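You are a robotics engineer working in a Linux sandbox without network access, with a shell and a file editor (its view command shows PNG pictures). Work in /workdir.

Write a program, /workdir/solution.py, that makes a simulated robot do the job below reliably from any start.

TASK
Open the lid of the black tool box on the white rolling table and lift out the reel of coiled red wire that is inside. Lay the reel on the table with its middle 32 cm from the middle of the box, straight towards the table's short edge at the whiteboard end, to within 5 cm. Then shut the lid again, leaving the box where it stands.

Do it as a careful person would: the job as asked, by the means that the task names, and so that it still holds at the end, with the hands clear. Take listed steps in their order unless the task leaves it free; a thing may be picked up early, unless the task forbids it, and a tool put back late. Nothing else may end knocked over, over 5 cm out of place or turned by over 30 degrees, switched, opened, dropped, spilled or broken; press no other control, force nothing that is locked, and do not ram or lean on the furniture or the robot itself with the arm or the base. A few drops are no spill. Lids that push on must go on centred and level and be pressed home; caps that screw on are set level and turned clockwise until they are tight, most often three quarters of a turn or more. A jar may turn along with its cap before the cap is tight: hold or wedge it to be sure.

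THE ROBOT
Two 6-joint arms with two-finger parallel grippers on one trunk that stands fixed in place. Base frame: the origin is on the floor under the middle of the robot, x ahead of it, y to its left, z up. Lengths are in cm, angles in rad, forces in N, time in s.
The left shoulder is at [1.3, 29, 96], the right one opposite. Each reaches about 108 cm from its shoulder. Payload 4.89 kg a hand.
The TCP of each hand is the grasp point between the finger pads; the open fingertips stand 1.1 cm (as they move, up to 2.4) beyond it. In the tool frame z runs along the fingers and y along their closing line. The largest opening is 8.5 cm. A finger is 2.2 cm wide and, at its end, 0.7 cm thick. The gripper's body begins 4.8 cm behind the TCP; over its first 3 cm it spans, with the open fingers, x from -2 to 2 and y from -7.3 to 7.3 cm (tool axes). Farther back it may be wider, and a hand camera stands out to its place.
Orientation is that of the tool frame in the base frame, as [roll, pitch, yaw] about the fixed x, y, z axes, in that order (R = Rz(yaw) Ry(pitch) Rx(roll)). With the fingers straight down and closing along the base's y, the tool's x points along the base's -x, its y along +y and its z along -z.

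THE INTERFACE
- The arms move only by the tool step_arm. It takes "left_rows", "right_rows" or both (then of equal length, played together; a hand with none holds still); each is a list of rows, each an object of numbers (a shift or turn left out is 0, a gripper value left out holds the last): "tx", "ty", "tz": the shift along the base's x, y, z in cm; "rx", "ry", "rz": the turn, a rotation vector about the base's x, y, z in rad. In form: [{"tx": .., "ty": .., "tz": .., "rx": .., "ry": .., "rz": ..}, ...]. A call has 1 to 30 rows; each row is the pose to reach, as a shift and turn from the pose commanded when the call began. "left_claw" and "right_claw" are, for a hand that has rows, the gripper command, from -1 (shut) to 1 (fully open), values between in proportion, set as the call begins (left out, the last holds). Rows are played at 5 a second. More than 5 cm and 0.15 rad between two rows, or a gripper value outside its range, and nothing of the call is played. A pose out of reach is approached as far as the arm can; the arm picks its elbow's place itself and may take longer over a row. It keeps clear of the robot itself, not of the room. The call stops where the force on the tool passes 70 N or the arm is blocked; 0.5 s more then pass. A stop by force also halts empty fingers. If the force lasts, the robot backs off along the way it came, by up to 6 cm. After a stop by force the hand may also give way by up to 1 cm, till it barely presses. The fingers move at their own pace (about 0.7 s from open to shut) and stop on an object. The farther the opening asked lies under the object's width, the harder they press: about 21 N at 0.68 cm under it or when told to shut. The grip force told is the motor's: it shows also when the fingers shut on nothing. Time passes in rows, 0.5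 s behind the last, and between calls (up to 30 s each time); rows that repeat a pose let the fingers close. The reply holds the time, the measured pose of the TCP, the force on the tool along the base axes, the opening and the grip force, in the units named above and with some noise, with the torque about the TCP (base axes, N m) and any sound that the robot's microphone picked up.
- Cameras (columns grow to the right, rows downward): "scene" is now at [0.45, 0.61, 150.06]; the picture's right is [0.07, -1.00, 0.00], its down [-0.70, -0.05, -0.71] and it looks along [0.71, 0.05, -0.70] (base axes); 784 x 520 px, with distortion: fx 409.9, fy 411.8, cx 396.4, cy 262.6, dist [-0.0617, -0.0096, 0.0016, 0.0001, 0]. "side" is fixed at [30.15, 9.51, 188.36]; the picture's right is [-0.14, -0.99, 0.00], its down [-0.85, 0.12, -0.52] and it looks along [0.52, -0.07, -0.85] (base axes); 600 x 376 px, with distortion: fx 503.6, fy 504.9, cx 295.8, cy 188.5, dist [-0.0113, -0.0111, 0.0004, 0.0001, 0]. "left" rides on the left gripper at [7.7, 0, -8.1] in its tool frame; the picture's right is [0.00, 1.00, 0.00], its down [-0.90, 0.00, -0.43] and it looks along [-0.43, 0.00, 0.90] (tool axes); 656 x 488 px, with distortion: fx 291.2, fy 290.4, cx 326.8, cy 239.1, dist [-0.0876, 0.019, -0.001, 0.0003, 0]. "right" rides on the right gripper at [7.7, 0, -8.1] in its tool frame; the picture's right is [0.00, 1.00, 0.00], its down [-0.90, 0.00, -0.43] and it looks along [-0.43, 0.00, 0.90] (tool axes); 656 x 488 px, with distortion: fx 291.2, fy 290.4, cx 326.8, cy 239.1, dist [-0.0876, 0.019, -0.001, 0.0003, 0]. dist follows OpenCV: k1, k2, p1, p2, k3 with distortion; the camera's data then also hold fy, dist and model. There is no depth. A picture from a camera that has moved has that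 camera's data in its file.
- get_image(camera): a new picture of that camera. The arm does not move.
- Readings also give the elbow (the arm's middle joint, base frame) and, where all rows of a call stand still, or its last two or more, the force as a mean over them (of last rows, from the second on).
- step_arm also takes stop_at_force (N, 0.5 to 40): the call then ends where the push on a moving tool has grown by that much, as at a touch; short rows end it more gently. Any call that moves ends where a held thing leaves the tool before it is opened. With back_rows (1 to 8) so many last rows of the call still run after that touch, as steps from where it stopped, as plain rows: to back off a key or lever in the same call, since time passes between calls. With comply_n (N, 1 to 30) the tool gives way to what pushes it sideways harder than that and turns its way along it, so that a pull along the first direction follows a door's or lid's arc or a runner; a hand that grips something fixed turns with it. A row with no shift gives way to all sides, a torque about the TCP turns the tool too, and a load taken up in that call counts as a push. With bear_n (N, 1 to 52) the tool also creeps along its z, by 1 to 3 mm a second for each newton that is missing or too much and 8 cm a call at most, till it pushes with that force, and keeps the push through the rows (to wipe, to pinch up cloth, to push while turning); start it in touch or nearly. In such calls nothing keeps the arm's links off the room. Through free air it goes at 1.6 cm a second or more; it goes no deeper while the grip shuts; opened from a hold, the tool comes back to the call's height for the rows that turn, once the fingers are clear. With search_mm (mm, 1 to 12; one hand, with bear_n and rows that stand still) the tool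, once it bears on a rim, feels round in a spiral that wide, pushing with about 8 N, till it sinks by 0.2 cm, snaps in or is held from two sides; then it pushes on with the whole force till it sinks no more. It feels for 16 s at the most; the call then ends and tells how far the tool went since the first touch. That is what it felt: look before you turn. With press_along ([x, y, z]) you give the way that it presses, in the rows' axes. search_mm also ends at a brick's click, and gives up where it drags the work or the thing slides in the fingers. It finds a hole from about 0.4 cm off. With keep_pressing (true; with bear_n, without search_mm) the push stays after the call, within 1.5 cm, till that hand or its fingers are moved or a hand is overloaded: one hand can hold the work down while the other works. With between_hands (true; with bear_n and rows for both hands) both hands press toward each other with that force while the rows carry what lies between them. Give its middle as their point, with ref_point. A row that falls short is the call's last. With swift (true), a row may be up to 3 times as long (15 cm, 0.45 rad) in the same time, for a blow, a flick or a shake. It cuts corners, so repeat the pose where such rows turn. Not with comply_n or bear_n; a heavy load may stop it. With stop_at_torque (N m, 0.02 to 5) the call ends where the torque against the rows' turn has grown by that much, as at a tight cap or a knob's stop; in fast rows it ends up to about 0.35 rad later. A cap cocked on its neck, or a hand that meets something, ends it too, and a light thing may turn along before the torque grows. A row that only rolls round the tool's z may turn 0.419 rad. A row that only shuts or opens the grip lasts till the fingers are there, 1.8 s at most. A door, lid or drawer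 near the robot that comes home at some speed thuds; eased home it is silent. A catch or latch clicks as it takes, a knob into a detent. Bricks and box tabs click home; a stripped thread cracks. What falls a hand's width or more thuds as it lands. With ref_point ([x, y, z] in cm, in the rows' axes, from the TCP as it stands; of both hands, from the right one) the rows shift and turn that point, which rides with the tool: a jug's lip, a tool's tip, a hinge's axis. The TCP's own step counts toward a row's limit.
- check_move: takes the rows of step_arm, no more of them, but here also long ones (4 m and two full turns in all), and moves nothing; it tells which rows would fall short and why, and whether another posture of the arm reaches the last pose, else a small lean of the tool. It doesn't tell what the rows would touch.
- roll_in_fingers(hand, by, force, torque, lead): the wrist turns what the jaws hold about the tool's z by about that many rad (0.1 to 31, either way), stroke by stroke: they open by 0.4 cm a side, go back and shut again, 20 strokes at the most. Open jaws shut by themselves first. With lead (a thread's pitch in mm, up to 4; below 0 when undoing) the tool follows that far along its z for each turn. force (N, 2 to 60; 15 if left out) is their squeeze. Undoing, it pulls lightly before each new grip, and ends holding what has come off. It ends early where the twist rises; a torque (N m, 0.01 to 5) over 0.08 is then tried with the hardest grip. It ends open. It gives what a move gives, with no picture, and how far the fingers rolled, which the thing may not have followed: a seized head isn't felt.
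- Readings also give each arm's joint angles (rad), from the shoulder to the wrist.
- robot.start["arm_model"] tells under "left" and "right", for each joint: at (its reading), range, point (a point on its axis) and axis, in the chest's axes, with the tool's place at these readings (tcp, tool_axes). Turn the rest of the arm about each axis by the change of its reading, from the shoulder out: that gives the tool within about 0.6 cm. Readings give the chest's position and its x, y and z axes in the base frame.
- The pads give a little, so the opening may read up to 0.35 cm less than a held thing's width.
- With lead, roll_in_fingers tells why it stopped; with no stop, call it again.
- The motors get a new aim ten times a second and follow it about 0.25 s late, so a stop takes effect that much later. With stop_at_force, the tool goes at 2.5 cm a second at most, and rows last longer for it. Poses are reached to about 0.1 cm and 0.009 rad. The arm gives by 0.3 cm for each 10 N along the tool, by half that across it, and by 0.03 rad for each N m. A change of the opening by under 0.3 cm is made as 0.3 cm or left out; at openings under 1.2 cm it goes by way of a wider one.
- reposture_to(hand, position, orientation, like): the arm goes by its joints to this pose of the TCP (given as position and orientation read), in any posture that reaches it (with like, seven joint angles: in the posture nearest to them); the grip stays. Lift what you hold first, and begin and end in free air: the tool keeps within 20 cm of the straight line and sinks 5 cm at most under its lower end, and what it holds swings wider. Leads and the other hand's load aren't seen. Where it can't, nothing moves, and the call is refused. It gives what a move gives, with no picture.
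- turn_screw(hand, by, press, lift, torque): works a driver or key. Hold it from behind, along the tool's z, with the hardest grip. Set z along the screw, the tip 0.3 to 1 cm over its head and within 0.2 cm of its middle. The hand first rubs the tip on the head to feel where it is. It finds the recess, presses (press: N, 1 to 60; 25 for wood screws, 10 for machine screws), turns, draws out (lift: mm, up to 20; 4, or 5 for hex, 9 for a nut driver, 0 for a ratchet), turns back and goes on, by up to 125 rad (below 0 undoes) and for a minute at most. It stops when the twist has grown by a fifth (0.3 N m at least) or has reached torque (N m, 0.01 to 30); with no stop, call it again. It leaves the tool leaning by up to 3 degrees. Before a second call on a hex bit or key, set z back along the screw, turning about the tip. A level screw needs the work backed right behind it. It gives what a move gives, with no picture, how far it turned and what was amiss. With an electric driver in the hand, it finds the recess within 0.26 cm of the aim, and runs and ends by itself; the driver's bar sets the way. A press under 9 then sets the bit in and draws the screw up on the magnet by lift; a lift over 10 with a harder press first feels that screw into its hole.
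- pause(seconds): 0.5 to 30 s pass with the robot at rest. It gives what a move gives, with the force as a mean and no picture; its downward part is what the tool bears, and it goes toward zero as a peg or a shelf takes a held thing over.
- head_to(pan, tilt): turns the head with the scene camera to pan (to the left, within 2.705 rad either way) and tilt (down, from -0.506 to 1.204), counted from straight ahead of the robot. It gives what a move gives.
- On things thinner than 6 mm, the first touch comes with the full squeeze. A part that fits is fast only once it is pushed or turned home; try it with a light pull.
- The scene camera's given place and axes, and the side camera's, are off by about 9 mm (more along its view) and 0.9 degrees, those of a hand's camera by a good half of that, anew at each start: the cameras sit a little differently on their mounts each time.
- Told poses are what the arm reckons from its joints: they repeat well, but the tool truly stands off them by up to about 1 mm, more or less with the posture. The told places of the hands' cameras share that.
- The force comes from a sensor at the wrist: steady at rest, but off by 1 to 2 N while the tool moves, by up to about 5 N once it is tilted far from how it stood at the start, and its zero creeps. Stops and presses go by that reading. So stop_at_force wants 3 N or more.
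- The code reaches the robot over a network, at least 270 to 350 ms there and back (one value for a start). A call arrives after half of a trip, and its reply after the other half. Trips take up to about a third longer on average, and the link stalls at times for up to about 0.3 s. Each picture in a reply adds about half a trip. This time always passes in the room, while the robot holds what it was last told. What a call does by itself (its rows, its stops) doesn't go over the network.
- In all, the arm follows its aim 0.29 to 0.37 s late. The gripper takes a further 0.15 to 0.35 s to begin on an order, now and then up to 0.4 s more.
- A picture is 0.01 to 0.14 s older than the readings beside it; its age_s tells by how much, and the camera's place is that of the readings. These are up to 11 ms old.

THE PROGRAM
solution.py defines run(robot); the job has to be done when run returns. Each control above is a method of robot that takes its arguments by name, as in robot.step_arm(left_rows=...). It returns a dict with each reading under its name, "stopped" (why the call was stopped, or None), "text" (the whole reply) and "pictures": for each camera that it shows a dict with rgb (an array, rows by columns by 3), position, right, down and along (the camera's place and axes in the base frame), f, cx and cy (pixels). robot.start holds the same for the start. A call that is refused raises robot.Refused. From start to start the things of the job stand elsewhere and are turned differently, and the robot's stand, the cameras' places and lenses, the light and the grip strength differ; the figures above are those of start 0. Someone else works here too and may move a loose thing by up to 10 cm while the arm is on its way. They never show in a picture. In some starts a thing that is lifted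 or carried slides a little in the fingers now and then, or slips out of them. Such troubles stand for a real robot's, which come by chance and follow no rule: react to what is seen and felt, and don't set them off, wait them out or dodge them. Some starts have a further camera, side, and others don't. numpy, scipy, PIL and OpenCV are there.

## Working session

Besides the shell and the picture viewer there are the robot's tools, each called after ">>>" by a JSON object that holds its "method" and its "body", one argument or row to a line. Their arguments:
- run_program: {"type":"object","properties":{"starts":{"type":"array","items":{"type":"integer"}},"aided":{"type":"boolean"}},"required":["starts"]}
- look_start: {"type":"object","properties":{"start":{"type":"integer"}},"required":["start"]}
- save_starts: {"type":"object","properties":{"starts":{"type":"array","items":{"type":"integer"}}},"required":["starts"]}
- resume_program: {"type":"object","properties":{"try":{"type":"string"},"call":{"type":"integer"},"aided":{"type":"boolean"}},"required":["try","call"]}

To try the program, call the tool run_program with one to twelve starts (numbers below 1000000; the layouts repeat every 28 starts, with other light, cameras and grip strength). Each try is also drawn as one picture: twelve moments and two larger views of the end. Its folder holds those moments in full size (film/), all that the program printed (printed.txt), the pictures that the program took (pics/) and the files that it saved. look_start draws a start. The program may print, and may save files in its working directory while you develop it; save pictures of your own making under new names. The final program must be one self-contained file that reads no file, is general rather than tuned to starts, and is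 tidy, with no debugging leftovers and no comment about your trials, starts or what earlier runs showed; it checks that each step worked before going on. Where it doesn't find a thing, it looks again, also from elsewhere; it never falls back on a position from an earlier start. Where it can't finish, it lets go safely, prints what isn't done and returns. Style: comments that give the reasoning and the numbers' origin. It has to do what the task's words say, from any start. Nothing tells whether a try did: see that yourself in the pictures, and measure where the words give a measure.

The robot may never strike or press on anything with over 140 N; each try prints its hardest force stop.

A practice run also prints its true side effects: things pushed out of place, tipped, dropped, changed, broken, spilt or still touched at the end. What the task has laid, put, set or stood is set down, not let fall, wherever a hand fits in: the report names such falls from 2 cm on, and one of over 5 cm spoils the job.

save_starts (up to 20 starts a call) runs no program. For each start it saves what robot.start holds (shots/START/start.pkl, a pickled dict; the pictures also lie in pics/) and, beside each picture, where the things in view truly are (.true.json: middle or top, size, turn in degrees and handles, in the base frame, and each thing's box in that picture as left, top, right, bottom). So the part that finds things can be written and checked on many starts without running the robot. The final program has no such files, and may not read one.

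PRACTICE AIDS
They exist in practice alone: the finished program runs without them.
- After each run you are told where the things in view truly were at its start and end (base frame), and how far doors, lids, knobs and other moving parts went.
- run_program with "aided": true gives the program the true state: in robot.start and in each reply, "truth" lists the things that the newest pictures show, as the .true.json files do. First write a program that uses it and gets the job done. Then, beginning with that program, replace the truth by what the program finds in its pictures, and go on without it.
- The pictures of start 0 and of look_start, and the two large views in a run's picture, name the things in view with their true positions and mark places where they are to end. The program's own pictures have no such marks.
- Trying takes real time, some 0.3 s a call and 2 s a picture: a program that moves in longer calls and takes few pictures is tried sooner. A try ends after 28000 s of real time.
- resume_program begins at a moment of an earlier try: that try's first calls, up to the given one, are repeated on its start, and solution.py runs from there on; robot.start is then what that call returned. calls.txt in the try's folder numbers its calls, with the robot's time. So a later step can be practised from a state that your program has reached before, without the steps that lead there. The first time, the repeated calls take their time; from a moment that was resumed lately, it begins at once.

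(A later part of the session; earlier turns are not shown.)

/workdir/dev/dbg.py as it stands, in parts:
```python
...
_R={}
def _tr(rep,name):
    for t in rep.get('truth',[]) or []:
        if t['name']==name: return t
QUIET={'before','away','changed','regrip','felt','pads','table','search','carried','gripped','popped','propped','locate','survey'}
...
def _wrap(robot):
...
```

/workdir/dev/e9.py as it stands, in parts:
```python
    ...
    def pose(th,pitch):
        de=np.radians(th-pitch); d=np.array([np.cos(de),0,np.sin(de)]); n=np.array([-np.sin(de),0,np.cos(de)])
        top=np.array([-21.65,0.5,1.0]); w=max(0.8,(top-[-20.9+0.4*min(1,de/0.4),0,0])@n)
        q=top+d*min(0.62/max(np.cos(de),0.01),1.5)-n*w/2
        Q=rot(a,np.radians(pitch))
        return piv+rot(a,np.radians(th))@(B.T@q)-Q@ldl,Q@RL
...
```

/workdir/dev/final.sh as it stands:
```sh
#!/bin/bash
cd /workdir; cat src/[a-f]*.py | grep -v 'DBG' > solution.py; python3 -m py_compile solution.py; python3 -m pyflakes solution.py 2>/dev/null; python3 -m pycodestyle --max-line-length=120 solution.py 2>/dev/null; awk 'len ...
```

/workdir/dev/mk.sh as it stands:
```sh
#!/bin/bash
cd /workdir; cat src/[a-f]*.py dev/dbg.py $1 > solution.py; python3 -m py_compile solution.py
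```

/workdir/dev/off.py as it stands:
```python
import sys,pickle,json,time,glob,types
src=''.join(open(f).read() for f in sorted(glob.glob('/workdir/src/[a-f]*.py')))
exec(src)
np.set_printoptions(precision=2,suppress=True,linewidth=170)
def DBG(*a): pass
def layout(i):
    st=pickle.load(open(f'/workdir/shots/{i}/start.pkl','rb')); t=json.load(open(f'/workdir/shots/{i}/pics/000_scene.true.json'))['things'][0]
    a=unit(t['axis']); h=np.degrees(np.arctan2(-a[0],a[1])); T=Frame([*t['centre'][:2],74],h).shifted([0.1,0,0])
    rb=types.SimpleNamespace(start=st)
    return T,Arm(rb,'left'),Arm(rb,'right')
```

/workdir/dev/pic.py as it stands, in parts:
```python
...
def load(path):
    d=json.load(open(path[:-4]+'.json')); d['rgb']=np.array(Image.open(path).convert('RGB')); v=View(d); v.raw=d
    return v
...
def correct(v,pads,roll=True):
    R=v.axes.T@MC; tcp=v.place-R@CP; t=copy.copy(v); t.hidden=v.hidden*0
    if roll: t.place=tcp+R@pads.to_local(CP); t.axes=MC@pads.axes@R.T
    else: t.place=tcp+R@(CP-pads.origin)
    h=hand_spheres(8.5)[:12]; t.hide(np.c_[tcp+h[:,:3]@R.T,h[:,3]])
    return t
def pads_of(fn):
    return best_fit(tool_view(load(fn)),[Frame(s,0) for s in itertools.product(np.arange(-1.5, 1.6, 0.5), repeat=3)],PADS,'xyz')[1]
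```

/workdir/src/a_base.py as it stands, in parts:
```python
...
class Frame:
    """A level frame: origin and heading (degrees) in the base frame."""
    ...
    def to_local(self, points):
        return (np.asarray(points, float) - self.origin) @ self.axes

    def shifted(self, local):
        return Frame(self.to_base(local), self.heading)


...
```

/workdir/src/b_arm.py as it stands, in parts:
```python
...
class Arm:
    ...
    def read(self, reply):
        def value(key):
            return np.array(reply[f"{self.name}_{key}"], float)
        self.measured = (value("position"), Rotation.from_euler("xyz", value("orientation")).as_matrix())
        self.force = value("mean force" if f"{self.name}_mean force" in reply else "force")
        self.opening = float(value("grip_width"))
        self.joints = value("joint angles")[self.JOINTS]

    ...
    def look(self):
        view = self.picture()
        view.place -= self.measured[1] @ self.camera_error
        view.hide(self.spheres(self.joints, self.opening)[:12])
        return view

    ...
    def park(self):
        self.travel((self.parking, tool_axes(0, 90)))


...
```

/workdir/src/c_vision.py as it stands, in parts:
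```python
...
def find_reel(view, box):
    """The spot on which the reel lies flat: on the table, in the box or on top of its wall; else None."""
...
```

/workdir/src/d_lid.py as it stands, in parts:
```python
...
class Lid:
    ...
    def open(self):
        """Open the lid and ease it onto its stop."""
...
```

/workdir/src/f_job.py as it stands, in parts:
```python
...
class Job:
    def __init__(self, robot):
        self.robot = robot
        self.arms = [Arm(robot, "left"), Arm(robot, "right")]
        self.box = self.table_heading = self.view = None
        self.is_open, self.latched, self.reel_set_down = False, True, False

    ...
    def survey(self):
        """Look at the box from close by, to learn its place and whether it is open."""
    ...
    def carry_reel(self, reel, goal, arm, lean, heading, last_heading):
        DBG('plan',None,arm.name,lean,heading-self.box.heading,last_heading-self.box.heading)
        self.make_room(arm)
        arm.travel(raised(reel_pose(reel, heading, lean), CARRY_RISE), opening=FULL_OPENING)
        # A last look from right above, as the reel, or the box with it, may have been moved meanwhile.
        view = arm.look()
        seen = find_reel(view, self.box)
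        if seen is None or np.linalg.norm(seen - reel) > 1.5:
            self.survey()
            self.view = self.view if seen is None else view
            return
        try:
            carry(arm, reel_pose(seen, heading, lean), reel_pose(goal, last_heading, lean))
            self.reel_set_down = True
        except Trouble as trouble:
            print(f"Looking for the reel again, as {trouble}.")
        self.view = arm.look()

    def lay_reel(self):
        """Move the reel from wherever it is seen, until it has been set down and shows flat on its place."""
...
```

```bash
cd /workdir && grep -c DROP runs/043_*/printed.txt | tr '\n' ' '; python3 - <<'EOF'
from PIL import Image
import glob
ps=sorted(p for p in glob.glob('runs/043_start1/pics/*.png'))
print([p.split('/')[-1] for p in ps])
ps=ps[-8:]
m=Image.new('RGB',(400*4,298*2))
for i,p in enumerate(ps): m.paste(Image.open(p).convert('RGB').resize((400,298)),(400*(i%4),298*(i//4)))
m.save('dev/v.png')
EOF
cat > dev/t_one.py <<'EOF'
exec(open('/workdir/dev/pic.py').read())
def DBG(label,lid=None,*m):
    if label in('reel','coil'): print('    ',label,*m)
run=sys.argv[1]; start=int(run.split('start')[1]); T=layout(start%28)[0]
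pads={n:pads_of(glob.glob(f'{run}/pics/00[1-9]_{n}.png')[0]) for n in ('left','right')}
for p in [p for p in sorted(glob.glob(run+'/pics/*.png')) if 'scene' not in p and 'side' not in p][-int(sys.argv[2]):]:
    n='left' if 'left' in p else 'right'
    v=correct(load(p),pads[n],roll=False); print(p,T.to_local(v.place)); r=find_reel(v,T); print('  ->',None if r is None else T.to_local(r))
EOF
python3 dev/t_one.py runs/043_start1 6
```

```text
runs/043_start0/printed.txt:0 runs/043_start1/printed.txt:2 runs/043_start10/printed.txt:5 runs/043_start11/printed.txt:5 runs/043_start15/printed.txt:5 runs/043_start18/printed.txt:1 runs/043_start2/printed.txt:2 runs/043_start21/printed.txt:5 runs/043_start22/printed.txt:5 runs/043_start27/printed.txt:1 runs/043_start3/printed.txt:4 runs/043_start7/printed.txt:0 ['000_left.png', '000_right.png', '000_scene.png', '000_side.png', '003_left.png', '008_right.png', '012_scene.png', '017_left.png', '085_left.png', '090_left.png', '098_left.png', '101_left.png', '106_left.png', '120_left.png', '121_scene.png', '125_left.png', '133_left.png', '136_left.png', '141_right.png', '145_left.png', '150_left.png', '155_right.png', '159_left.png', '164_left.png', '169_right.png', '173_left.png', '178_left.png', '182_right.png', '187_left.png', '191_left.png', '196_right.png', '200_left.png', '205_left.png', '209_right.png', '214_left.png', '218_left.png', '223_right.png', '227_left.png', '231_left.png', '236_right.png', '240_left.png', '245_left.png', '249_right.png', '253_left.png', '258_left.png', '262_right.png', '267_left.png', '271_left.png', '272_scene.png']
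runs/043_start1/pics/249_right.png [ -9.68 -28.26  37.77]
     reel False [  2.8  -22.35   0.45   1.34]
     reel True [10.9   1.8   0.    0.01]
  -> [  2.8  -22.35   0.  ]
runs/043_start1/pics/253_left.png [  3.31 -16.14  27.28]
     reel False [  9.25 -17.7    0.01   0.04]
     reel True [-23.   -48.    -0.    -0.22]
  -> None
runs/043_start1/pics/258_left.png [-23.9    0.34  46.28]
     reel False [ 34.9  -22.05   0.     0.01]
     reel True [-4.1  20.85  0.09  0.27]
  -> None
runs/043_start1/pics/262_right.png [ -9.78 -28.37  37.77]
     reel False [  2.8  -22.35   0.41   1.24]
     reel True [10.9   1.8   0.    0.01]
  -> [  2.79 -22.34   0.  ]
runs/043_start1/pics/267_left.png [  3.32 -15.99  27.28]
     reel False [  9.25 -17.7    0.     0.01]
     reel True [-23.   -48.    -0.    -0.28]
  -> None
runs/043_start1/pics/271_left.png [-23.89   0.28  46.29]
     reel False [34.9  6.9  0.   0. ]
     reel True [-3.35 20.85  0.09  0.27]
  -> None
```

View /workdir/dev/v.png

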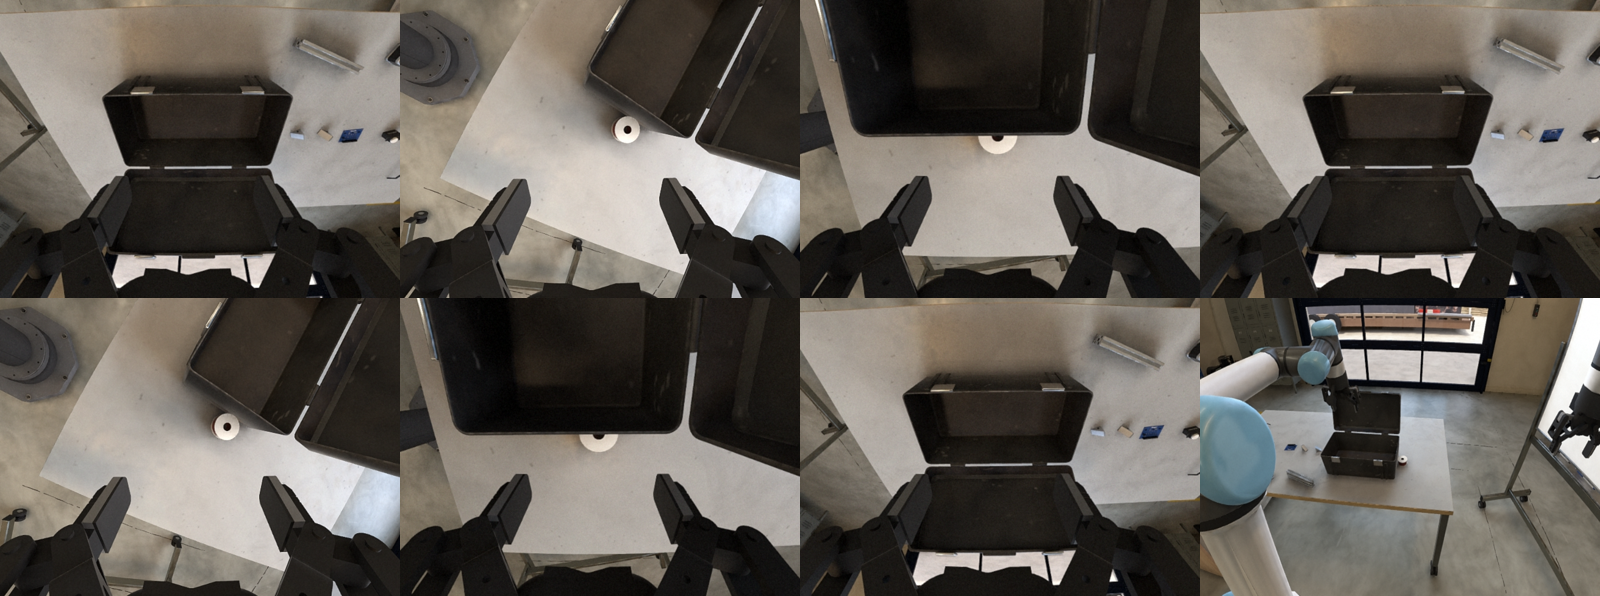

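```bash
cd /workdir && python3 - <<'EOF'
def sub(path, old, new):
    s = open(path).read()
    assert s.count(old) == 1, (path, old, s.count(old))
    open(path, 'w').write(s.replace(old, new))
sub('src/f_job.py', "        self.box = self.table_heading = self.view = None\n", "        self.box = self.table_heading = self.view = self.unconfirmed = None\n")
sub('src/f_job.py', '''        seen = find_reel(view, self.box)
        if seen is None or np.linalg.norm(seen - reel) > 1.5:
            self.survey()
''', '''        seen, earlier, self.unconfirmed = find_reel(view, self.box), self.unconfirmed, None
        # A wall can hide it from here. Then it has to be found on the same spot a second time from elsewhere.
        if seen is None and earlier is not None and np.linalg.norm(earlier - reel) < 1.5:
            seen = reel
        if seen is None or np.linalg.norm(seen - reel) > 1.5:
            self.unconfirmed = reel
            self.survey()
''')
EOF
cat > dev/r11.py <<'EOF'

QUIET|={'reel','coil'}
def run(robot):
    _wrap(robot); _R['pics']=False
    job=Job(robot)
    for cam in ('scene','left','right'):
        t=_tr(robot.get_image(camera=cam),'tool box lid')
        if t: break
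    a=t['axis']; h=np.degrees(np.arctan2(-a[0],a[1]))
    job.box=Frame([*t['pivot'][:2],74],h).shifted([-10.6,0,0]); job.is_open=True; job.latched=False; job.table_heading=h
    arm=min(job.arms,key=lambda a:np.linalg.norm(a.pose[0]-job.box.origin))
    job.view=arm.look()
    job.lay_reel()
    for arm in job.arms: arm.park()
EOF
dev/mk.sh dev/r11.py; sed -n 92,112p runs/043_start1/calls.txt | tr '\n' ';'
```

```text
92 215.8 s get_image;93 216.7 s get_image;94 219.4 s step_arm;95 222.2 s step_arm;96 223.8 s step_arm;97 224.1 s get_image;98 226.4 s step_arm;99 228.9 s step_arm;100 231.7 s step_arm;101 235.0 s step_arm;102 237.0 s step_arm;103 239.8 s step_arm;104 240.1 s get_image;105 241.8 s step_arm;106 242.1 s get_image;107 247.1 s step_arm;108 252.1 s step_arm;109 254.5 s step_arm;110 254.8 s get_image;111 260.6 s step_arm;112 265.4 s step_arm;
```

>>> {"method": "resume_program", "body": {
  "try": "043_start1",
  "call": 103,
  "aided": true
}}

```text
start 1: the program ran to its end; ended at 338 s after 36 calls; force stops 0; side effects: wire s1 was dropped, not set down; wire reel was let fall 12 cm into its place; picture: runs/044_start1/film.png
truly, at the start (base frame, cm): tool box lid middle [84.9, 32.2, 90.7], turned to -0.0 degrees (shut 0.0, open 105.0); rolling table top top [98.5, 58.2, 74.0], turned -90.0 degrees
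truly, at the end (base frame, cm): tool box lid middle [102.6, 32.3, 95.7], turned to 105.0 degrees (shut 0.0, open 105.0); wire reel middle [85.0, 0.2, 75.4], turned 11.0 degrees
truly, parts that move: tool box lid turns from 0 (shut) to 105 (open) degrees: -0 at the start, -0 to 105 on the way, 105 at the end
plan left -8 270.0 210.0
plan left -8 270.0 210.0
landed True [0.05 0.07 0.05] 5.55
```

>>> {"method": "resume_program", "body": {
  "try": "042_start133",
  "call": 72,
  "aided": true
}}

```text
start 133: the program ran to its end; ended at 222 s after 20 calls; force stops 0; side effects: none; picture: runs/045_start133/film.png
truly, at the start (base frame, cm): tool box lid middle [84.9, -1.0, 90.7], turned to -0.0 degrees (shut 0.0, open 105.0); rolling table top top [98.5, 25.0, 74.0], turned -90.0 degrees
truly, at the end (base frame, cm): tool box lid middle [102.6, -1.1, 95.7], turned to 105.0 degrees (shut 0.0, open 105.0); wire reel middle [85.4, -33.1, 75.4], turned -88.0 degrees; rolling table top top [98.5, 25.0, 74.0], turned -90.0 degrees
truly, parts that move: tool box lid turns from 0 (shut) to 105 (open) degrees: -0 at the start, -0 to 105 on the way, 105 at the end
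plan right 0 0.0 0.0
landed True [0.03 0.02 0.11] 5.6
```

```bash
cd /workdir && dev/final.sh; grep -n -i 'dbg\|truth' solution.py; md5sum solution.py; cp solution.py dev/final_v2.py; diff dev/final_v1.py solution.py | head -170
```

```text
1226 solution.py
674b40926bd2e3d4a79b50cfda3de3f3  solution.py
99a100
> BOX_WALLS = np.array([10.15, 19.35])        # u and v of the walls' middles, at their top
109a111,120
> def beyond_wall(u, v):
>     """How far outside the box's walls this place is; below 0 inside."""
>     return np.maximum(np.abs(u) - BOX_WALLS[0], np.abs(v) - BOX_WALLS[1])
> 
> 
> def ground(u, v):
>     """The height of what a thing lies on at this place."""
>     return BOX_FLOOR if beyond_wall(u, v) < 0 else 0.0
> 
> 
576,577c587,588
< def find_reel(view, box):
<     """The spot (on the table's level) under the reel, if it lies flat; else None.
---
> def flange_likeness(view, pixels):
>     """For each cell of such a grid: how much it looks like the reel's middle, and like its hole alone.
579c590
<     Its upper flange is an even ring, lighter than box and table, round a dark hole 1.8 cm wide.
---
>     The upper flange is an even ring, lighter than box and table, round a dark hole 1.8 cm wide.
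581d591
<     u, v, pixels = from_above(view, box, REEL_HEIGHT + BOX_FLOOR / 2)
595,601c605,622
<     # The white flange is a third (0.28 in log) lighter than the table; half of that is asked for.
<     score = np.minimum(hole / 3, edge) * (mean(view.shows(pixels), radius < 2.4) > 0.9)
<     best = np.unravel_index(np.argmax(score), score.shape)
<     if score[best] < 0.14:
<         return None
<     near = (np.hypot(u - u[best], v - v[best]) < 1.0) & (hole > 0.7 * hole[best])
<     return box.to_base([u[near].mean(), v[near].mean(), 0])
---
>     return np.minimum(hole / 3, edge) * (mean(view.shows(pixels), radius < 2.4) > 0.9), hole
> 
> 
> def find_reel(view, box):
>     """The spot on which the reel lies flat: on the table, in the box or on top of its wall; else None."""
>     best, spot = 0.0, None
>     # The white flange is 0.28 (in log) lighter than the table, twice that over the wall; half is asked for.
>     for on_wall, least in ((False, 0.14), (True, 0.28)):
>         u, v, pixels = from_above(view, box, REEL_HEIGHT + (HINGE[2] if on_wall else BOX_FLOOR / 2))
>         score, hole = flange_likeness(view, pixels)
>         if on_wall:
>             score *= np.abs(beyond_wall(u, v)) < 1.5
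>         cell = np.unravel_index(np.argmax(score), score.shape)
>         if score[cell] > max(least, best):
>             near = (np.hypot(u - u[cell], v - v[cell]) < 1.0) & (hole > 0.7 * hole[cell])
>             middle = u[near].mean(), v[near].mean()
>             best, spot = score[cell], box.to_base([*middle, HINGE[2] if on_wall else ground(*middle)])
>     return spot
618c639,640
<     return area, box.to_base([*cells.mean(axis=0), 0]), box.axes[:, :2] @ narrow
---
>     middle = cells.mean(axis=0)
>     return area, box.to_base([*middle, ground(*middle)]), box.axes[:, :2] @ narrow
890c912
<     out = np.abs(local[:, :2]) - [10.15, 19.35] - 0.05 * np.minimum(over_rim, 0)[:, None]
---
>     out = np.abs(local[:, :2]) - BOX_WALLS - 0.05 * np.minimum(over_rim, 0)[:, None]
971c993,994
<         arm.move([raised(pick, 1.0), raised(pick, CARRY_RISE), raised(place, CARRY_RISE)], step=1.5)
---
>         rise = place[0][2] + CARRY_RISE - pick[0][2]
>         arm.move([raised(pick, 1.0), raised(pick, rise), raised(place, CARRY_RISE)], step=1.5)
984c1007
<         rise_from(arm, pick)
---
>         rise_from(arm, place)
1031c1054
<         self.box = self.table_heading = self.view = None
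---
>         self.box = self.table_heading = self.view = self.unconfirmed = None
1133,1138d1155
<     def in_box(self, reel):
<         return np.all(np.abs(self.box.to_local(reel)[:2]) < [10, 19])
< 
<     def foot(self, reel):
<         return reel + BOX_FLOOR * self.in_box(reel) * UP
< 
1141c1158,1159
<         way = unit((self.box.origin if self.in_box(reel) else goal) - reel)
---
>         inside = beyond_wall(*self.box.to_local(reel)[:2]) < 0
>         way = unit(((self.box.origin if inside else goal) - reel) * [1, 1, 0])
1143c1161
<         top = self.foot(reel) + (REEL_HEIGHT if axis is None else 2 * REEL_RADIUS) * UP
---
>         top = reel + (REEL_HEIGHT if axis is None else 2 * REEL_RADIUS) * UP
1152c1170
<         arm.travel(raised(reel_pose(self.foot(reel), heading, lean), CARRY_RISE), opening=FULL_OPENING)
---
>         arm.travel(raised(reel_pose(reel, heading, lean), CARRY_RISE), opening=FULL_OPENING)
1155c1173,1176
<         seen = find_reel(view, self.box)
---
>         seen, earlier, self.unconfirmed = find_reel(view, self.box), self.unconfirmed, None
>         # A wall can hide it from here. Then it has to be found on the same spot a second time from elsewhere.
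>         if seen is None and earlier is not None and np.linalg.norm(earlier - reel) < 1.5:
>             seen = reel
1156a1178
>             self.unconfirmed = reel
1161c1183
<             carry(arm, reel_pose(self.foot(seen), heading, lean), reel_pose(goal, last_heading, lean))
---
>             carry(arm, reel_pose(seen, heading, lean), reel_pose(goal, last_heading, lean))
1176c1198
<             plan = axis is None and plan_carry(self.arms, self.foot(reel), goal, self.box, self.lid_degrees)
---
>             plan = axis is None and plan_carry(self.arms, reel, goal, self.box, self.lid_degrees)
```

>>> {"method": "run_program", "body": {
  "starts": [133,136,137,138,139,140,141,142,143,144,145,146],
  "aided": false
}}

```text
start 133: the program ran to its end; ended at 299 s after 121 calls; force stops 0; side effects: none; picture: runs/046_start133/film.png
truly, at the start (base frame, cm): tool box lid middle [84.9, -1.0, 90.7], turned to -0.0 degrees (shut 0.0, open 105.0); rolling table top top [98.5, 25.0, 74.0], turned -90.0 degrees
truly, at the end (base frame, cm): tool box lid middle [84.9, -0.9, 90.7], turned to -0.0 degrees (shut 0.0, open 105.0); wire reel middle [85.1, -33.1, 75.4], turned -90.0 degrees; rolling table top top [98.5, 25.0, 74.0], turned -90.0 degrees
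truly, parts that move: tool box lid turns from 0 (shut) to 105 (open) degrees: -0 at the start, -0 to 105 on the way, -0 at the end
The reel lies on its place and the lid is shut.

start 136: the program ran to its end; ended at 302 s after 123 calls; force stops 0; side effects: none; picture: runs/046_start136/film.png
truly, at the start (base frame, cm): tool box lid middle [84.9, 3.2, 90.7], turned to -0.0 degrees (shut 0.0, open 105.0); rolling table top top [98.5, 29.2, 74.0], turned -90.0 degrees
truly, at the end (base frame, cm): tool box lid middle [84.9, 3.3, 90.7], turned to -0.0 degrees (shut 0.0, open 105.0); wire reel middle [84.9, -28.9, 75.4], turned -90.0 degrees; rolling table top top [98.5, 29.2, 74.0], turned -90.0 degrees
truly, parts that move: tool box lid turns from 0 (shut) to 105 (open) degrees: -0 at the start, -0 to 105 on the way, -0 at the end
The reel lies on its place and the lid is shut.

start 137: the program ran to its end; ended at 305 s after 122 calls; force stops 0; side effects: none; picture: runs/046_start137/film.png
truly, at the start (base frame, cm): tool box lid middle [84.6, 13.0, 90.7], turned to -0.0 degrees (shut 0.0, open 105.0); rolling table top top [98.2, 39.0, 74.0], turned -90.0 degrees
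truly, at the end (base frame, cm): tool box lid middle [84.5, 13.1, 90.7], turned to -0.0 degrees (shut 0.0, open 105.0); wire reel middle [83.9, -19.4, 75.4], turned -89.0 degrees; rolling table top top [98.2, 39.0, 74.0], turned -90.0 degrees
truly, parts that move: tool box lid turns from 0 (shut) to 105 (open) degrees: -0 at the start, -0 to 105 on the way, -0 at the end
The reel lies on its place and the lid is shut.

start 138: the program ran to its end; ended at 318 s after 132 calls; force stops 0; side effects: none; picture: runs/046_start138/film.png
truly, at the start (base frame, cm): tool box lid middle [81.8, 18.0, 90.7], turned to -0.0 degrees (shut 0.0, open 105.0); rolling table top top [95.4, 44.0, 74.0], turned -90.0 degrees
truly, at the end (base frame, cm): tool box lid middle [81.7, 17.9, 90.7], turned to -0.0 degrees (shut 0.0, open 105.0); wire reel middle [82.6, -14.0, 75.4], turned -88.0 degrees; rolling table top top [95.4, 44.0, 74.0], turned -90.0 degrees
truly, parts that move: tool box lid turns from 0 (shut) to 105 (open) degrees: -0 at the start, -0 to 105 on the way, -0 at the end
Looking for the reel again, as the right hand ended 25.5 cm off its aim (stopped in row 5 (right hand): the held thing left the tool; the commanded pose is now the measured one).
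The reel lies on its place and the lid is shut.

start 139: the program ran to its end; ended at 359 s after 148 calls; force stops 0; side effects: none; picture: runs/046_start139/film.png
truly, at the start (base frame, cm): tool box lid middle [84.9, -0.7, 90.7], turned to -0.0 degrees (shut 0.0, open 105.0); rolling table top top [98.5, 25.3, 74.0], turned -90.0 degrees
truly, at the end (base frame, cm): tool box lid middle [84.8, -0.7, 90.7], turned to -0.0 degrees (shut 0.0, open 105.0); wire reel middle [85.4, -32.6, 75.4], turned -86.0 degrees; rolling table top top [98.5, 25.3, 74.0], turned -90.0 degrees
truly, parts that move: tool box lid turns from 0 (shut) to 105 (open) degrees: -0 at the start, -0 to 105 on the way, -0 at the end
Looking for the reel again, as the right hand ended 0.1 cm off its aim (stopped in row 27 (right hand): the held thing left the tool; the commanded pose is now the measured one).
Looking for the reel again, as the right hand ended 9.8 cm off its aim (stopped in row 5 (right hand): the held thing left the tool; the commanded pose is now the measured one).
The reel lies on its place and the lid is shut.

start 140: the program ran to its end; ended at 294 s after 119 calls; force stops 0; side effects: none; picture: runs/046_start140/film.png
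truly, at the start (base frame, cm): tool box lid middle [86.5, 9.6, 90.7], turned to -0.0 degrees (shut 0.0, open 105.0); rolling table top top [114.5, 18.4, 74.0], turned -135.0 degrees
truly, at the end (base frame, cm): tool box lid middle [86.5, 9.6, 90.7], turned to -0.0 degrees (shut 0.0, open 105.0); wire reel middle [63.5, -12.9, 75.4], turned -135.0 degrees; rolling table top top [114.6, 18.4, 74.0], turned -135.0 degrees
truly, parts that move: tool box lid turns from 0 (shut) to 105 (open) degrees: -0 at the start, -0 to 105 on the way, -0 at the end
The reel lies on its place and the lid is shut.

start 141: the program ran to its end; ended at 306 s after 119 calls; force stops 0; side effects: none; picture: runs/046_start141/film.png
truly, at the start (base frame, cm): tool box lid middle [84.9, 32.2, 90.7], turned to -0.0 degrees (shut 0.0, open 105.0); rolling table top top [98.5, 58.2, 74.0], turned -90.0 degrees
truly, at the end (base frame, cm): tool box lid middle [84.9, 32.2, 90.7], turned to -0.0 degrees (shut 0.0, open 105.0); wire reel middle [84.8, 0.1, 75.4], turned -90.0 degrees
truly, parts that move: tool box lid turns from 0 (shut) to 105 (open) degrees: -0 at the start, -0 to 105 on the way, -0 at the end
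The reel lies on its place and the lid is shut.

start 142: the program ran to its end; ended at 316 s after 126 calls; force stops 0; side effects: none; picture: runs/046_start142/film.png
truly, at the start (base frame, cm): tool box lid middle [88.5, 13.0, 90.7], turned to -0.0 degrees (shut 0.0, open 105.0); rolling table top top [102.1, 39.0, 74.0], turned -90.0 degrees
truly, at the end (base frame, cm): tool box lid middle [88.5, 13.0, 90.7], turned to -0.0 degrees (shut 0.0, open 105.0); wire reel middle [88.8, -19.1, 75.4], turned -89.0 degrees; rolling table top top [102.1, 39.0, 74.0], turned -90.0 degrees
truly, parts that move: tool box lid turns from 0 (shut) to 105 (open) degrees: -0 at the start, -0 to 105 on the way, -0 at the end
The reel lies on its place and the lid is shut.

start 143: the program ran to its end; ended at 302 s after 120 calls; force stops 0; side effects: none; picture: runs/046_start143/film.png
truly, at the start (base frame, cm): tool box lid middle [80.7, 8.4, 90.7], turned to -0.0 degrees (shut 0.0, open 105.0)
truly, at the end (base frame, cm): tool box lid middle [80.8, 8.4, 90.7], turned to -0.0 degrees (shut 0.0, open 105.0); wire reel middle [58.2, -14.6, 75.4], turned -135.0 degrees
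truly, parts that move: tool box lid turns from 0 (shut) to 105 (open) degrees: -0 at the start, -0 to 105 on the way, -0 at the end
The reel lies on its place and the lid is shut.

start 144: the program ran to its end; ended at 297 s after 124 calls; force stops 0; side effects: none; picture: runs/046_start144/film.png
truly, at the start (base frame, cm): tool box lid middle [81.2, 7.9, 90.7], turned to -0.0 degrees (shut 0.0, open 105.0)
truly, at the end (base frame, cm): tool box lid middle [81.3, 7.9, 90.7], turned to -0.0 degrees (shut 0.0, open 105.0); wire reel middle [58.8, -15.2, 75.4], turned -135.0 degrees
truly, parts that move: tool box lid turns from 0 (shut) to 105 (open) degrees: -0 at the start, -0 to 105 on the way, -0 at the end
The reel lies on its place and the lid is shut.

start 145: the program ran to its end; ended at 299 s after 120 calls; force stops 0; side effects: none; picture: runs/046_start145/film.png
truly, at the start (base frame, cm): tool box lid middle [86.6, 9.6, 90.7], turned to -0.0 degrees (shut 0.0, open 105.0); rolling table top top [114.6, 18.3, 74.0], turned -135.0 degrees
truly, at the end (base frame, cm): tool box lid middle [86.6, 9.7, 90.7], turned to -0.0 degrees (shut 0.0, open 105.0); wire reel middle [64.6, -13.3, 75.4], turned -135.0 degrees; rolling table top top [114.6, 18.3, 74.0], turned -135.0 degrees
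truly, parts that move: tool box lid turns from 0 (shut) to 105 (open) degrees: -0 at the start, -0 to 105 on the way, -0 at the end
The reel lies on its place and the lid is shut.

start 146: the program ran to its end; ended at 305 s after 123 calls; force stops 0; side effects: none; picture: runs/046_start146/film.png
truly, at the start (base frame, cm): tool box lid middle [84.9, 23.4, 90.7], turned to -0.0 degrees (shut 0.0, open 105.0); rolling table top top [98.5, 49.4, 74.0], turned -90.0 degrees
truly, at the end (base frame, cm): tool box lid middle [84.9, 23.3, 90.7], turned to -0.0 degrees (shut 0.0, open 105.0); wire reel middle [85.1, -8.5, 75.4], turned -60.0 degrees
truly, parts that move: tool box lid turns from 0 (shut) to 105 (open) degrees: -0 at the start, -0 to 105 on the way, -0 at the end
The reel lies on its place and the lid is shut.
```

>>> {"method": "run_program", "body": {
  "starts": [147,148,149,150,151,152,153,154,155,156,157,158],
  "aided": false
}}

```text
start 147: the program ran to its end; ended at 294 s after 121 calls; force stops 0; side effects: none; picture: runs/047_start147/film.png
truly, at the start (base frame, cm): tool box lid middle [84.9, 28.1, 90.7], turned to -0.0 degrees (shut 0.0, open 105.0)
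truly, at the end (base frame, cm): tool box lid middle [85.0, 28.1, 90.7], turned to -0.0 degrees (shut 0.0, open 105.0); wire reel middle [84.1, -4.1, 75.4], turned -60.0 degrees
truly, parts that move: tool box lid turns from 0 (shut) to 105 (open) degrees: -0 at the start, -0 to 105 on the way, -0 at the end
The reel lies on its place and the lid is shut.

start 148: the program ran to its end; ended at 303 s after 123 calls; force stops 0; side effects: none; picture: runs/047_start148/film.png
truly, at the start (base frame, cm): tool box lid middle [85.2, 11.0, 90.7], turned to -0.0 degrees (shut 0.0, open 105.0)
truly, at the end (base frame, cm): tool box lid middle [85.4, 10.9, 90.7], turned to -0.0 degrees (shut 0.0, open 105.0); wire reel middle [62.8, -11.9, 75.4], turned -135.0 degrees
truly, parts that move: tool box lid turns from 0 (shut) to 105 (open) degrees: -0 at the start, -0 to 105 on the way, -0 at the end
The reel lies on its place and the lid is shut.

start 149: the program ran to its end; ended at 364 s after 147 calls; force stops 0; side effects: none; picture: runs/047_start149/film.png
truly, at the start (base frame, cm): tool box lid middle [86.1, 13.0, 90.7], turned to -0.0 degrees (shut 0.0, open 105.0); rolling table top top [99.7, 39.0, 74.0], turned -90.0 degrees
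truly, at the end (base frame, cm): tool box lid middle [86.1, 13.0, 90.7], turned to -0.0 degrees (shut 0.0, open 105.0); wire reel middle [87.1, -19.3, 75.4], turned -82.0 degrees; rolling table top top [99.7, 39.0, 74.0], turned -90.0 degrees
truly, parts that move: tool box lid turns from 0 (shut) to 105 (open) degrees: -0 at the start, -0 to 105 on the way, -0 at the end
Looking for the reel again, as the right hand ended 4.4 cm off its aim (stopped in row 5 (right hand): the held thing left the tool; the commanded pose is now the measured one).
Looking for the reel again, as the right hand ended 1.8 cm off its aim (stopped in row 10 (right hand): the held thing left the tool; the commanded pose is now the measured one).
The reel lies on its place and the lid is shut.

start 150: the program ran to its end; ended at 294 s after 122 calls; force stops 0; side effects: none; picture: runs/047_start150/film.png
truly, at the start (base frame, cm): tool box lid middle [84.9, -10.4, 90.7], turned to -0.0 degrees (shut 0.0, open 105.0); rolling table top top [98.5, 15.6, 74.0], turned -90.0 degrees
truly, at the end (base frame, cm): tool box lid middle [85.0, -10.4, 90.7], turned to -0.0 degrees (shut 0.0, open 105.0); wire reel middle [84.8, -42.5, 75.4], turned -90.0 degrees; rolling table top top [98.5, 15.6, 74.0], turned -90.0 degrees
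truly, parts that move: tool box lid turns from 0 (shut) to 105 (open) degrees: -0 at the start, -0 to 105 on the way, -0 at the end
The reel lies on its place and the lid is shut.

start 151: the program ran to its end; ended at 306 s after 121 calls; force stops 0; side effects: none; picture: runs/047_start151/film.png
truly, at the start (base frame, cm): tool box lid middle [84.9, 2.1, 90.7], turned to -0.0 degrees (shut 0.0, open 105.0); rolling table top top [98.5, 28.1, 74.0], turned -90.0 degrees
truly, at the end (base frame, cm): tool box lid middle [85.0, 2.1, 90.7], turned to -0.0 degrees (shut 0.0, open 105.0); wire reel middle [85.0, -29.9, 75.4], turned -90.0 degrees; rolling table top top [98.5, 28.1, 74.0], turned -90.0 degrees
truly, parts that move: tool box lid turns from 0 (shut) to 105 (open) degrees: -0 at the start, -0 to 105 on the way, -0 at the end
The reel lies on its place and the lid is shut.

start 152: the program ran to its end; ended at 308 s after 121 calls; force stops 0; side effects: none; picture: runs/047_start152/film.png
truly, at the start (base frame, cm): tool box lid middle [84.9, -6.0, 90.7], turned to -0.0 degrees (shut 0.0, open 105.0); rolling table top top [98.5, 20.0, 74.0], turned -90.0 degrees
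truly, at the end (base frame, cm): tool box lid middle [84.8, -5.9, 90.7], turned to -0.0 degrees (shut 0.0, open 105.0); wire reel middle [85.5, -37.8, 75.4], turned -90.0 degrees; rolling table top top [98.5, 20.0, 74.0], turned -90.0 degrees
truly, parts that move: tool box lid turns from 0 (shut) to 105 (open) degrees: -0 at the start, -0 to 105 on the way, -0 at the end
The reel lies on its place and the lid is shut.

start 153: the program ran to its end; ended at 297 s after 119 calls; force stops 0; side effects: none; picture: runs/047_start153/film.png
truly, at the start (base frame, cm): tool box lid middle [85.4, 13.0, 90.7], turned to -0.0 degrees (shut 0.0, open 105.0); rolling table top top [99.0, 39.0, 74.0], turned -90.0 degrees
truly, at the end (base frame, cm): tool box lid middle [85.4, 13.0, 90.7], turned to -0.0 degrees (shut 0.0, open 105.0); wire reel middle [85.1, -19.1, 75.4], turned -89.0 degrees; rolling table top top [99.0, 39.0, 74.0], turned -90.0 degrees
truly, parts that move: tool box lid turns from 0 (shut) to 105 (open) degrees: -0 at the start, -0 to 105 on the way, -0 at the end
The reel lies on its place and the lid is shut.

start 154: the program ran to its end; ended at 316 s after 132 calls; force stops 0; side effects: none; picture: runs/047_start154/film.png
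truly, at the start (base frame, cm): tool box lid middle [84.9, -6.1, 90.7], turned to -0.0 degrees (shut 0.0, open 105.0); rolling table top top [98.5, 19.9, 74.0], turned -90.0 degrees
truly, at the end (base frame, cm): tool box lid middle [84.8, -6.1, 90.7], turned to -0.0 degrees (shut 0.0, open 105.0); wire reel middle [85.0, -37.7, 75.4], turned -88.0 degrees; rolling table top top [98.5, 19.9, 74.0], turned -90.0 degrees
truly, parts that move: tool box lid turns from 0 (shut) to 105 (open) degrees: -0 at the start, -0 to 105 on the way, -0 at the end
Looking for the reel again, as the right hand ended 3.1 cm off its aim (stopped in row 6 (right hand): the held thing left the tool; the commanded pose is now the measured one).
The reel lies on its place and the lid is shut.

start 155: the program ran to its end; ended at 302 s after 121 calls; force stops 0; side effects: none; picture: runs/047_start155/film.png
truly, at the start (base frame, cm): tool box lid middle [89.9, 33.6, 90.7], turned to -0.0 degrees (shut 0.0, open 105.0)
truly, at the end (base frame, cm): tool box lid middle [90.0, 33.6, 90.7], turned to -0.0 degrees (shut 0.0, open 105.0); wire reel middle [90.3, 1.3, 75.4], turned -89.0 degrees
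truly, parts that move: tool box lid turns from 0 (shut) to 105 (open) degrees: -0 at the start, -0 to 105 on the way, -0 at the end
The reel lies on its place and the lid is shut.

start 156: the program ran to its end; ended at 307 s after 123 calls; force stops 0; side effects: none; picture: runs/047_start156/film.png
truly, at the start (base frame, cm): tool box lid middle [84.4, 13.0, 90.7], turned to -0.0 degrees (shut 0.0, open 105.0); rolling table top top [98.0, 39.0, 74.0], turned -90.0 degrees
truly, at the end (base frame, cm): tool box lid middle [84.4, 13.1, 90.7], turned to -0.0 degrees (shut 0.0, open 105.0); wire reel middle [84.7, -19.1, 75.4], turned -89.0 degrees
truly, parts that move: tool box lid turns from 0 (shut) to 105 (open) degrees: -0 at the start, -0 to 105 on the way, -0 at the end
The reel lies on its place and the lid is shut.

start 157: the program ran to its end; ended at 300 s after 123 calls; force stops 0; side effects: none; picture: runs/047_start157/film.png
truly, at the start (base frame, cm): tool box lid middle [84.9, 25.4, 90.7], turned to -0.0 degrees (shut 0.0, open 105.0); rolling table top top [98.5, 51.4, 74.0], turned -90.0 degrees
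truly, at the end (base frame, cm): tool box lid middle [84.9, 25.4, 90.7], turned to -0.0 degrees (shut 0.0, open 105.0); wire reel middle [85.1, -6.5, 75.4], turned -90.0 degrees; rolling table top top [98.5, 51.4, 74.0], turned -90.0 degrees
truly, parts that move: tool box lid turns from 0 (shut) to 105 (open) degrees: -0 at the start, -0 to 105 on the way, -0 at the end
The reel lies on its place and the lid is shut.

start 158: the program ran to its end; ended at 307 s after 123 calls; force stops 0; side effects: none; picture: runs/047_start158/film.png
truly, at the start (base frame, cm): tool box lid middle [81.6, 18.0, 90.7], turned to -0.0 degrees (shut 0.0, open 105.0)
truly, at the end (base frame, cm): tool box lid middle [81.8, 17.9, 90.7], turned to -0.0 degrees (shut 0.0, open 105.0); wire reel middle [82.5, -14.2, 75.4], turned -89.0 degrees
truly, parts that move: tool box lid turns from 0 (shut) to 105 (open) degrees: -0 at the start, -0 to 105 on the way, -0 at the end
The reel lies on its place and the lid is shut.
```

>>> {"method": "run_program", "body": {
  "starts": [159,160,161,162,163,164,165,166,167,168,169,170],
  "aided": false
}}

```text
start 159: the program ran to its end; ended at 333 s after 133 calls; force stops 0; side effects: none; picture: runs/048_start159/film.png
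truly, at the start (base frame, cm): tool box lid middle [84.9, 15.8, 90.7], turned to -0.0 degrees (shut 0.0, open 105.0); rolling table top top [98.5, 41.8, 74.0], turned -90.0 degrees
truly, at the end (base frame, cm): tool box lid middle [84.8, 15.7, 90.7], turned to -0.0 degrees (shut 0.0, open 105.0); wire reel middle [85.9, -16.2, 75.4], turned -88.0 degrees; rolling table top top [98.5, 41.8, 74.0], turned -90.0 degrees
truly, parts that move: tool box lid turns from 0 (shut) to 105 (open) degrees: -0 at the start, -0 to 105 on the way, -0 at the end
Looking for the reel again, as the right hand ended 25.5 cm off its aim (stopped in row 6 (right hand): the held thing left the tool; the commanded pose is now the measured one).
The reel lies on its place and the lid is shut.

start 160: the program ran to its end; ended at 303 s after 120 calls; force stops 0; side effects: none; picture: runs/048_start160/film.png
truly, at the start (base frame, cm): tool box lid middle [82.2, 18.0, 90.7], turned to -0.0 degrees (shut 0.0, open 105.0); rolling table top top [95.8, 44.0, 74.0], turned -90.0 degrees
truly, at the end (base frame, cm): tool box lid middle [82.1, 18.0, 90.7], turned to -0.0 degrees (shut 0.0, open 105.0); wire reel middle [82.2, -13.4, 75.4], turned -30.0 degrees; rolling table top top [95.8, 44.0, 74.0], turned -90.0 degrees
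truly, parts that move: tool box lid turns from 0 (shut) to 105 (open) degrees: -0 at the start, -0 to 105 on the way, -0 at the end
The reel lies on its place and the lid is shut.

start 161: the program ran to its end; ended at 293 s after 118 calls; force stops 0; side effects: none; picture: runs/048_start161/film.png
truly, at the start (base frame, cm): tool box lid middle [84.9, -1.0, 90.7], turned to -0.0 degrees (shut 0.0, open 105.0); rolling table top top [98.5, 25.0, 74.0], turned -90.0 degrees
truly, at the end (base frame, cm): tool box lid middle [84.9, -1.0, 90.7], turned to -0.0 degrees (shut 0.0, open 105.0); wire reel middle [85.1, -32.9, 75.4], turned -90.0 degrees; rolling table top top [98.5, 25.0, 74.0], turned -90.0 degrees
truly, parts that move: tool box lid turns from 0 (shut) to 105 (open) degrees: -0 at the start, -0 to 105 on the way, -0 at the end
The reel lies on its place and the lid is shut.

start 162: the program ran to its end; ended at 308 s after 125 calls; force stops 0; side effects: none; picture: runs/048_start162/film.png
truly, at the start (base frame, cm): tool box lid middle [84.9, 18.4, 90.7], turned to -0.0 degrees (shut 0.0, open 105.0)
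truly, at the end (base frame, cm): tool box lid middle [84.8, 18.5, 90.7], turned to -0.0 degrees (shut 0.0, open 105.0); wire reel middle [85.1, -13.7, 75.4], turned -30.0 degrees
truly, parts that move: tool box lid turns from 0 (shut) to 105 (open) degrees: -0 at the start, -0 to 105 on the way, -0 at the end
The reel lies on its place and the lid is shut.

start 163: the program ran to its end; ended at 315 s after 124 calls; force stops 0; side effects: none; picture: runs/048_start163/film.png
truly, at the start (base frame, cm): tool box lid middle [81.5, 18.0, 90.7], turned to -0.0 degrees (shut 0.0, open 105.0); rolling table top top [95.1, 44.0, 74.0], turned -90.0 degrees
truly, at the end (base frame, cm): tool box lid middle [81.5, 18.0, 90.7], turned to -0.0 degrees (shut 0.0, open 105.0); wire reel middle [81.1, -13.9, 75.4], turned -89.0 degrees
truly, parts that move: tool box lid turns from 0 (shut) to 105 (open) degrees: -0 at the start, -0 to 105 on the way, -0 at the end
The reel lies on its place and the lid is shut.

start 164: the program ran to its end; ended at 305 s after 119 calls; force stops 0; side effects: none; picture: runs/048_start164/film.png
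truly, at the start (base frame, cm): tool box lid middle [84.9, 3.2, 90.7], turned to -0.0 degrees (shut 0.0, open 105.0); rolling table top top [98.5, 29.2, 74.0], turned -90.0 degrees
truly, at the end (base frame, cm): tool box lid middle [84.9, 3.1, 90.7], turned to -0.0 degrees (shut 0.0, open 105.0); wire reel middle [85.5, -28.8, 75.4], turned -90.0 degrees
truly, parts that move: tool box lid turns from 0 (shut) to 105 (open) degrees: -0 at the start, -0 to 105 on the way, -0 at the end
The reel lies on its place and the lid is shut.

start 165: the program ran to its end; ended at 511 s after 212 calls; force stops 0; side effects: wire reel was let fall 4 cm into its place; picture: runs/048_start165/film.png
truly, at the start (base frame, cm): tool box lid middle [84.6, 13.0, 90.7], turned to -0.0 degrees (shut 0.0, open 105.0); rolling table top top [98.2, 39.0, 74.0], turned -90.0 degrees
truly, at the end (base frame, cm): tool box lid middle [84.5, 13.0, 90.7], turned to -0.0 degrees (shut 0.0, open 105.0); wire reel middle [85.3, -18.8, 75.4], turned -85.0 degrees; rolling table top top [98.2, 39.0, 74.0], turned -90.0 degrees
truly, parts that move: tool box lid turns from 0 (shut) to 105 (open) degrees: -0 at the start, -0 to 105 on the way, -0 at the end
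Looking for the reel again, as the right hand ended 0.1 cm off its aim (stopped in row 27 (right hand): the held thing left the tool; the commanded pose is now the measured one).
Looking for the reel again, as the right hand ended 6.3 cm off its aim (stopped in row 7 (right hand): the held thing left the tool; the commanded pose is now the measured one).
Looking for the reel again, as the right hand ended 4.4 cm off its aim (stopped in row 9 (right hand): the held thing left the tool; the commanded pose is now the measured one).
Looking for the reel again, as the right hand ended 8.5 cm off its aim (stopped in row 6 (right hand): the held thing left the tool; the commanded pose is now the measured one).
Looking for the reel again, as the right hand ended 5.7 cm off its aim (stopped in row 8 (right hand): the held thing left the tool; the commanded pose is now the measured one).
Looking for the reel again, as the right hand ended 9.9 cm off its aim (stopped in row 5 (right hand): the held thing left the tool; the commanded pose is now the measured one).
Looking for the reel again, as the right hand ended 6.9 cm off its aim (stopped in row 7 (right hand): the held thing left the tool; the commanded pose is now the measured one).
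The reel lies on its place and the lid is shut.

start 166: the program ran to its end; ended at 304 s after 119 calls; force stops 0; side effects: none; picture: runs/048_start166/film.png
truly, at the start (base frame, cm): tool box lid middle [81.8, 18.0, 90.7], turned to -0.0 degrees (shut 0.0, open 105.0); rolling table top top [95.4, 44.0, 74.0], turned -90.0 degrees
truly, at the end (base frame, cm): tool box lid middle [82.0, 17.9, 90.7], turned to -0.0 degrees (shut 0.0, open 105.0); wire reel middle [82.4, -13.6, 75.4], turned -90.0 degrees
truly, parts that move: tool box lid turns from 0 (shut) to 105 (open) degrees: -0 at the start, -0 to 105 on the way, -0 at the end
The reel lies on its place and the lid is shut.

start 167: the program ran to its end; ended at 307 s after 119 calls; force stops 0; side effects: none; picture: runs/048_start167/film.png
truly, at the start (base frame, cm): tool box lid middle [84.9, -0.7, 90.7], turned to -0.0 degrees (shut 0.0, open 105.0); rolling table top top [98.5, 25.3, 74.0], turned -90.0 degrees
truly, at the end (base frame, cm): tool box lid middle [84.8, -0.7, 90.7], turned to -0.0 degrees (shut 0.0, open 105.0); wire reel middle [85.1, -32.8, 75.4], turned -90.0 degrees; rolling table top top [98.5, 25.3, 74.0], turned -90.0 degrees
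truly, parts that move: tool box lid turns from 0 (shut) to 105 (open) degrees: -0 at the start, -0 to 105 on the way, -0 at the end
The reel lies on its place and the lid is shut.

start 168: the program ran to its end; ended at 309 s after 122 calls; force stops 0; side effects: none; picture: runs/048_start168/film.png
truly, at the start (base frame, cm): tool box lid middle [86.5, 9.6, 90.7], turned to -0.0 degrees (shut 0.0, open 105.0)
truly, at the end (base frame, cm): tool box lid middle [86.4, 9.5, 90.7], turned to -0.0 degrees (shut 0.0, open 105.0); wire reel middle [64.2, -13.5, 75.4], turned -134.0 degrees
truly, parts that move: tool box lid turns from 0 (shut) to 105 (open) degrees: -0 at the start, -0 to 105 on the way, -0 at the end
The reel lies on its place and the lid is shut.

start 169: the program ran to its end; ended at 295 s after 119 calls; force stops 0; side effects: none; picture: runs/048_start169/film.png
truly, at the start (base frame, cm): tool box lid middle [84.9, 32.2, 90.7], turned to -0.0 degrees (shut 0.0, open 105.0); rolling table top top [98.5, 58.2, 74.0], turned -90.0 degrees
truly, at the end (base frame, cm): tool box lid middle [84.9, 32.3, 90.7], turned to -0.0 degrees (shut 0.0, open 105.0); wire reel middle [84.2, 0.0, 75.4], turned -90.0 degrees; rolling table top top [98.5, 58.2, 74.0], turned -90.0 degrees
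truly, parts that move: tool box lid turns from 0 (shut) to 105 (open) degrees: -0 at the start, -0 to 105 on the way, -0 at the end
The reel lies on its place and the lid is shut.

start 170: the program ran to its end; ended at 307 s after 121 calls; force stops 0; side effects: none; picture: runs/048_start170/film.png
truly, at the start (base frame, cm): tool box lid middle [88.5, 13.0, 90.7], turned to -0.0 degrees (shut 0.0, open 105.0); rolling table top top [102.1, 39.0, 74.0], turned -90.0 degrees
truly, at the end (base frame, cm): tool box lid middle [88.5, 13.0, 90.7], turned to -0.0 degrees (shut 0.0, open 105.0); wire reel middle [88.9, -18.9, 75.4], turned -90.0 degrees; rolling table top top [102.1, 39.0, 74.0], turned -90.0 degrees
truly, parts that move: tool box lid turns from 0 (shut) to 105 (open) degrees: -0 at the start, -0 to 105 on the way, -0 at the end
The reel lies on its place and the lid is shut.
```

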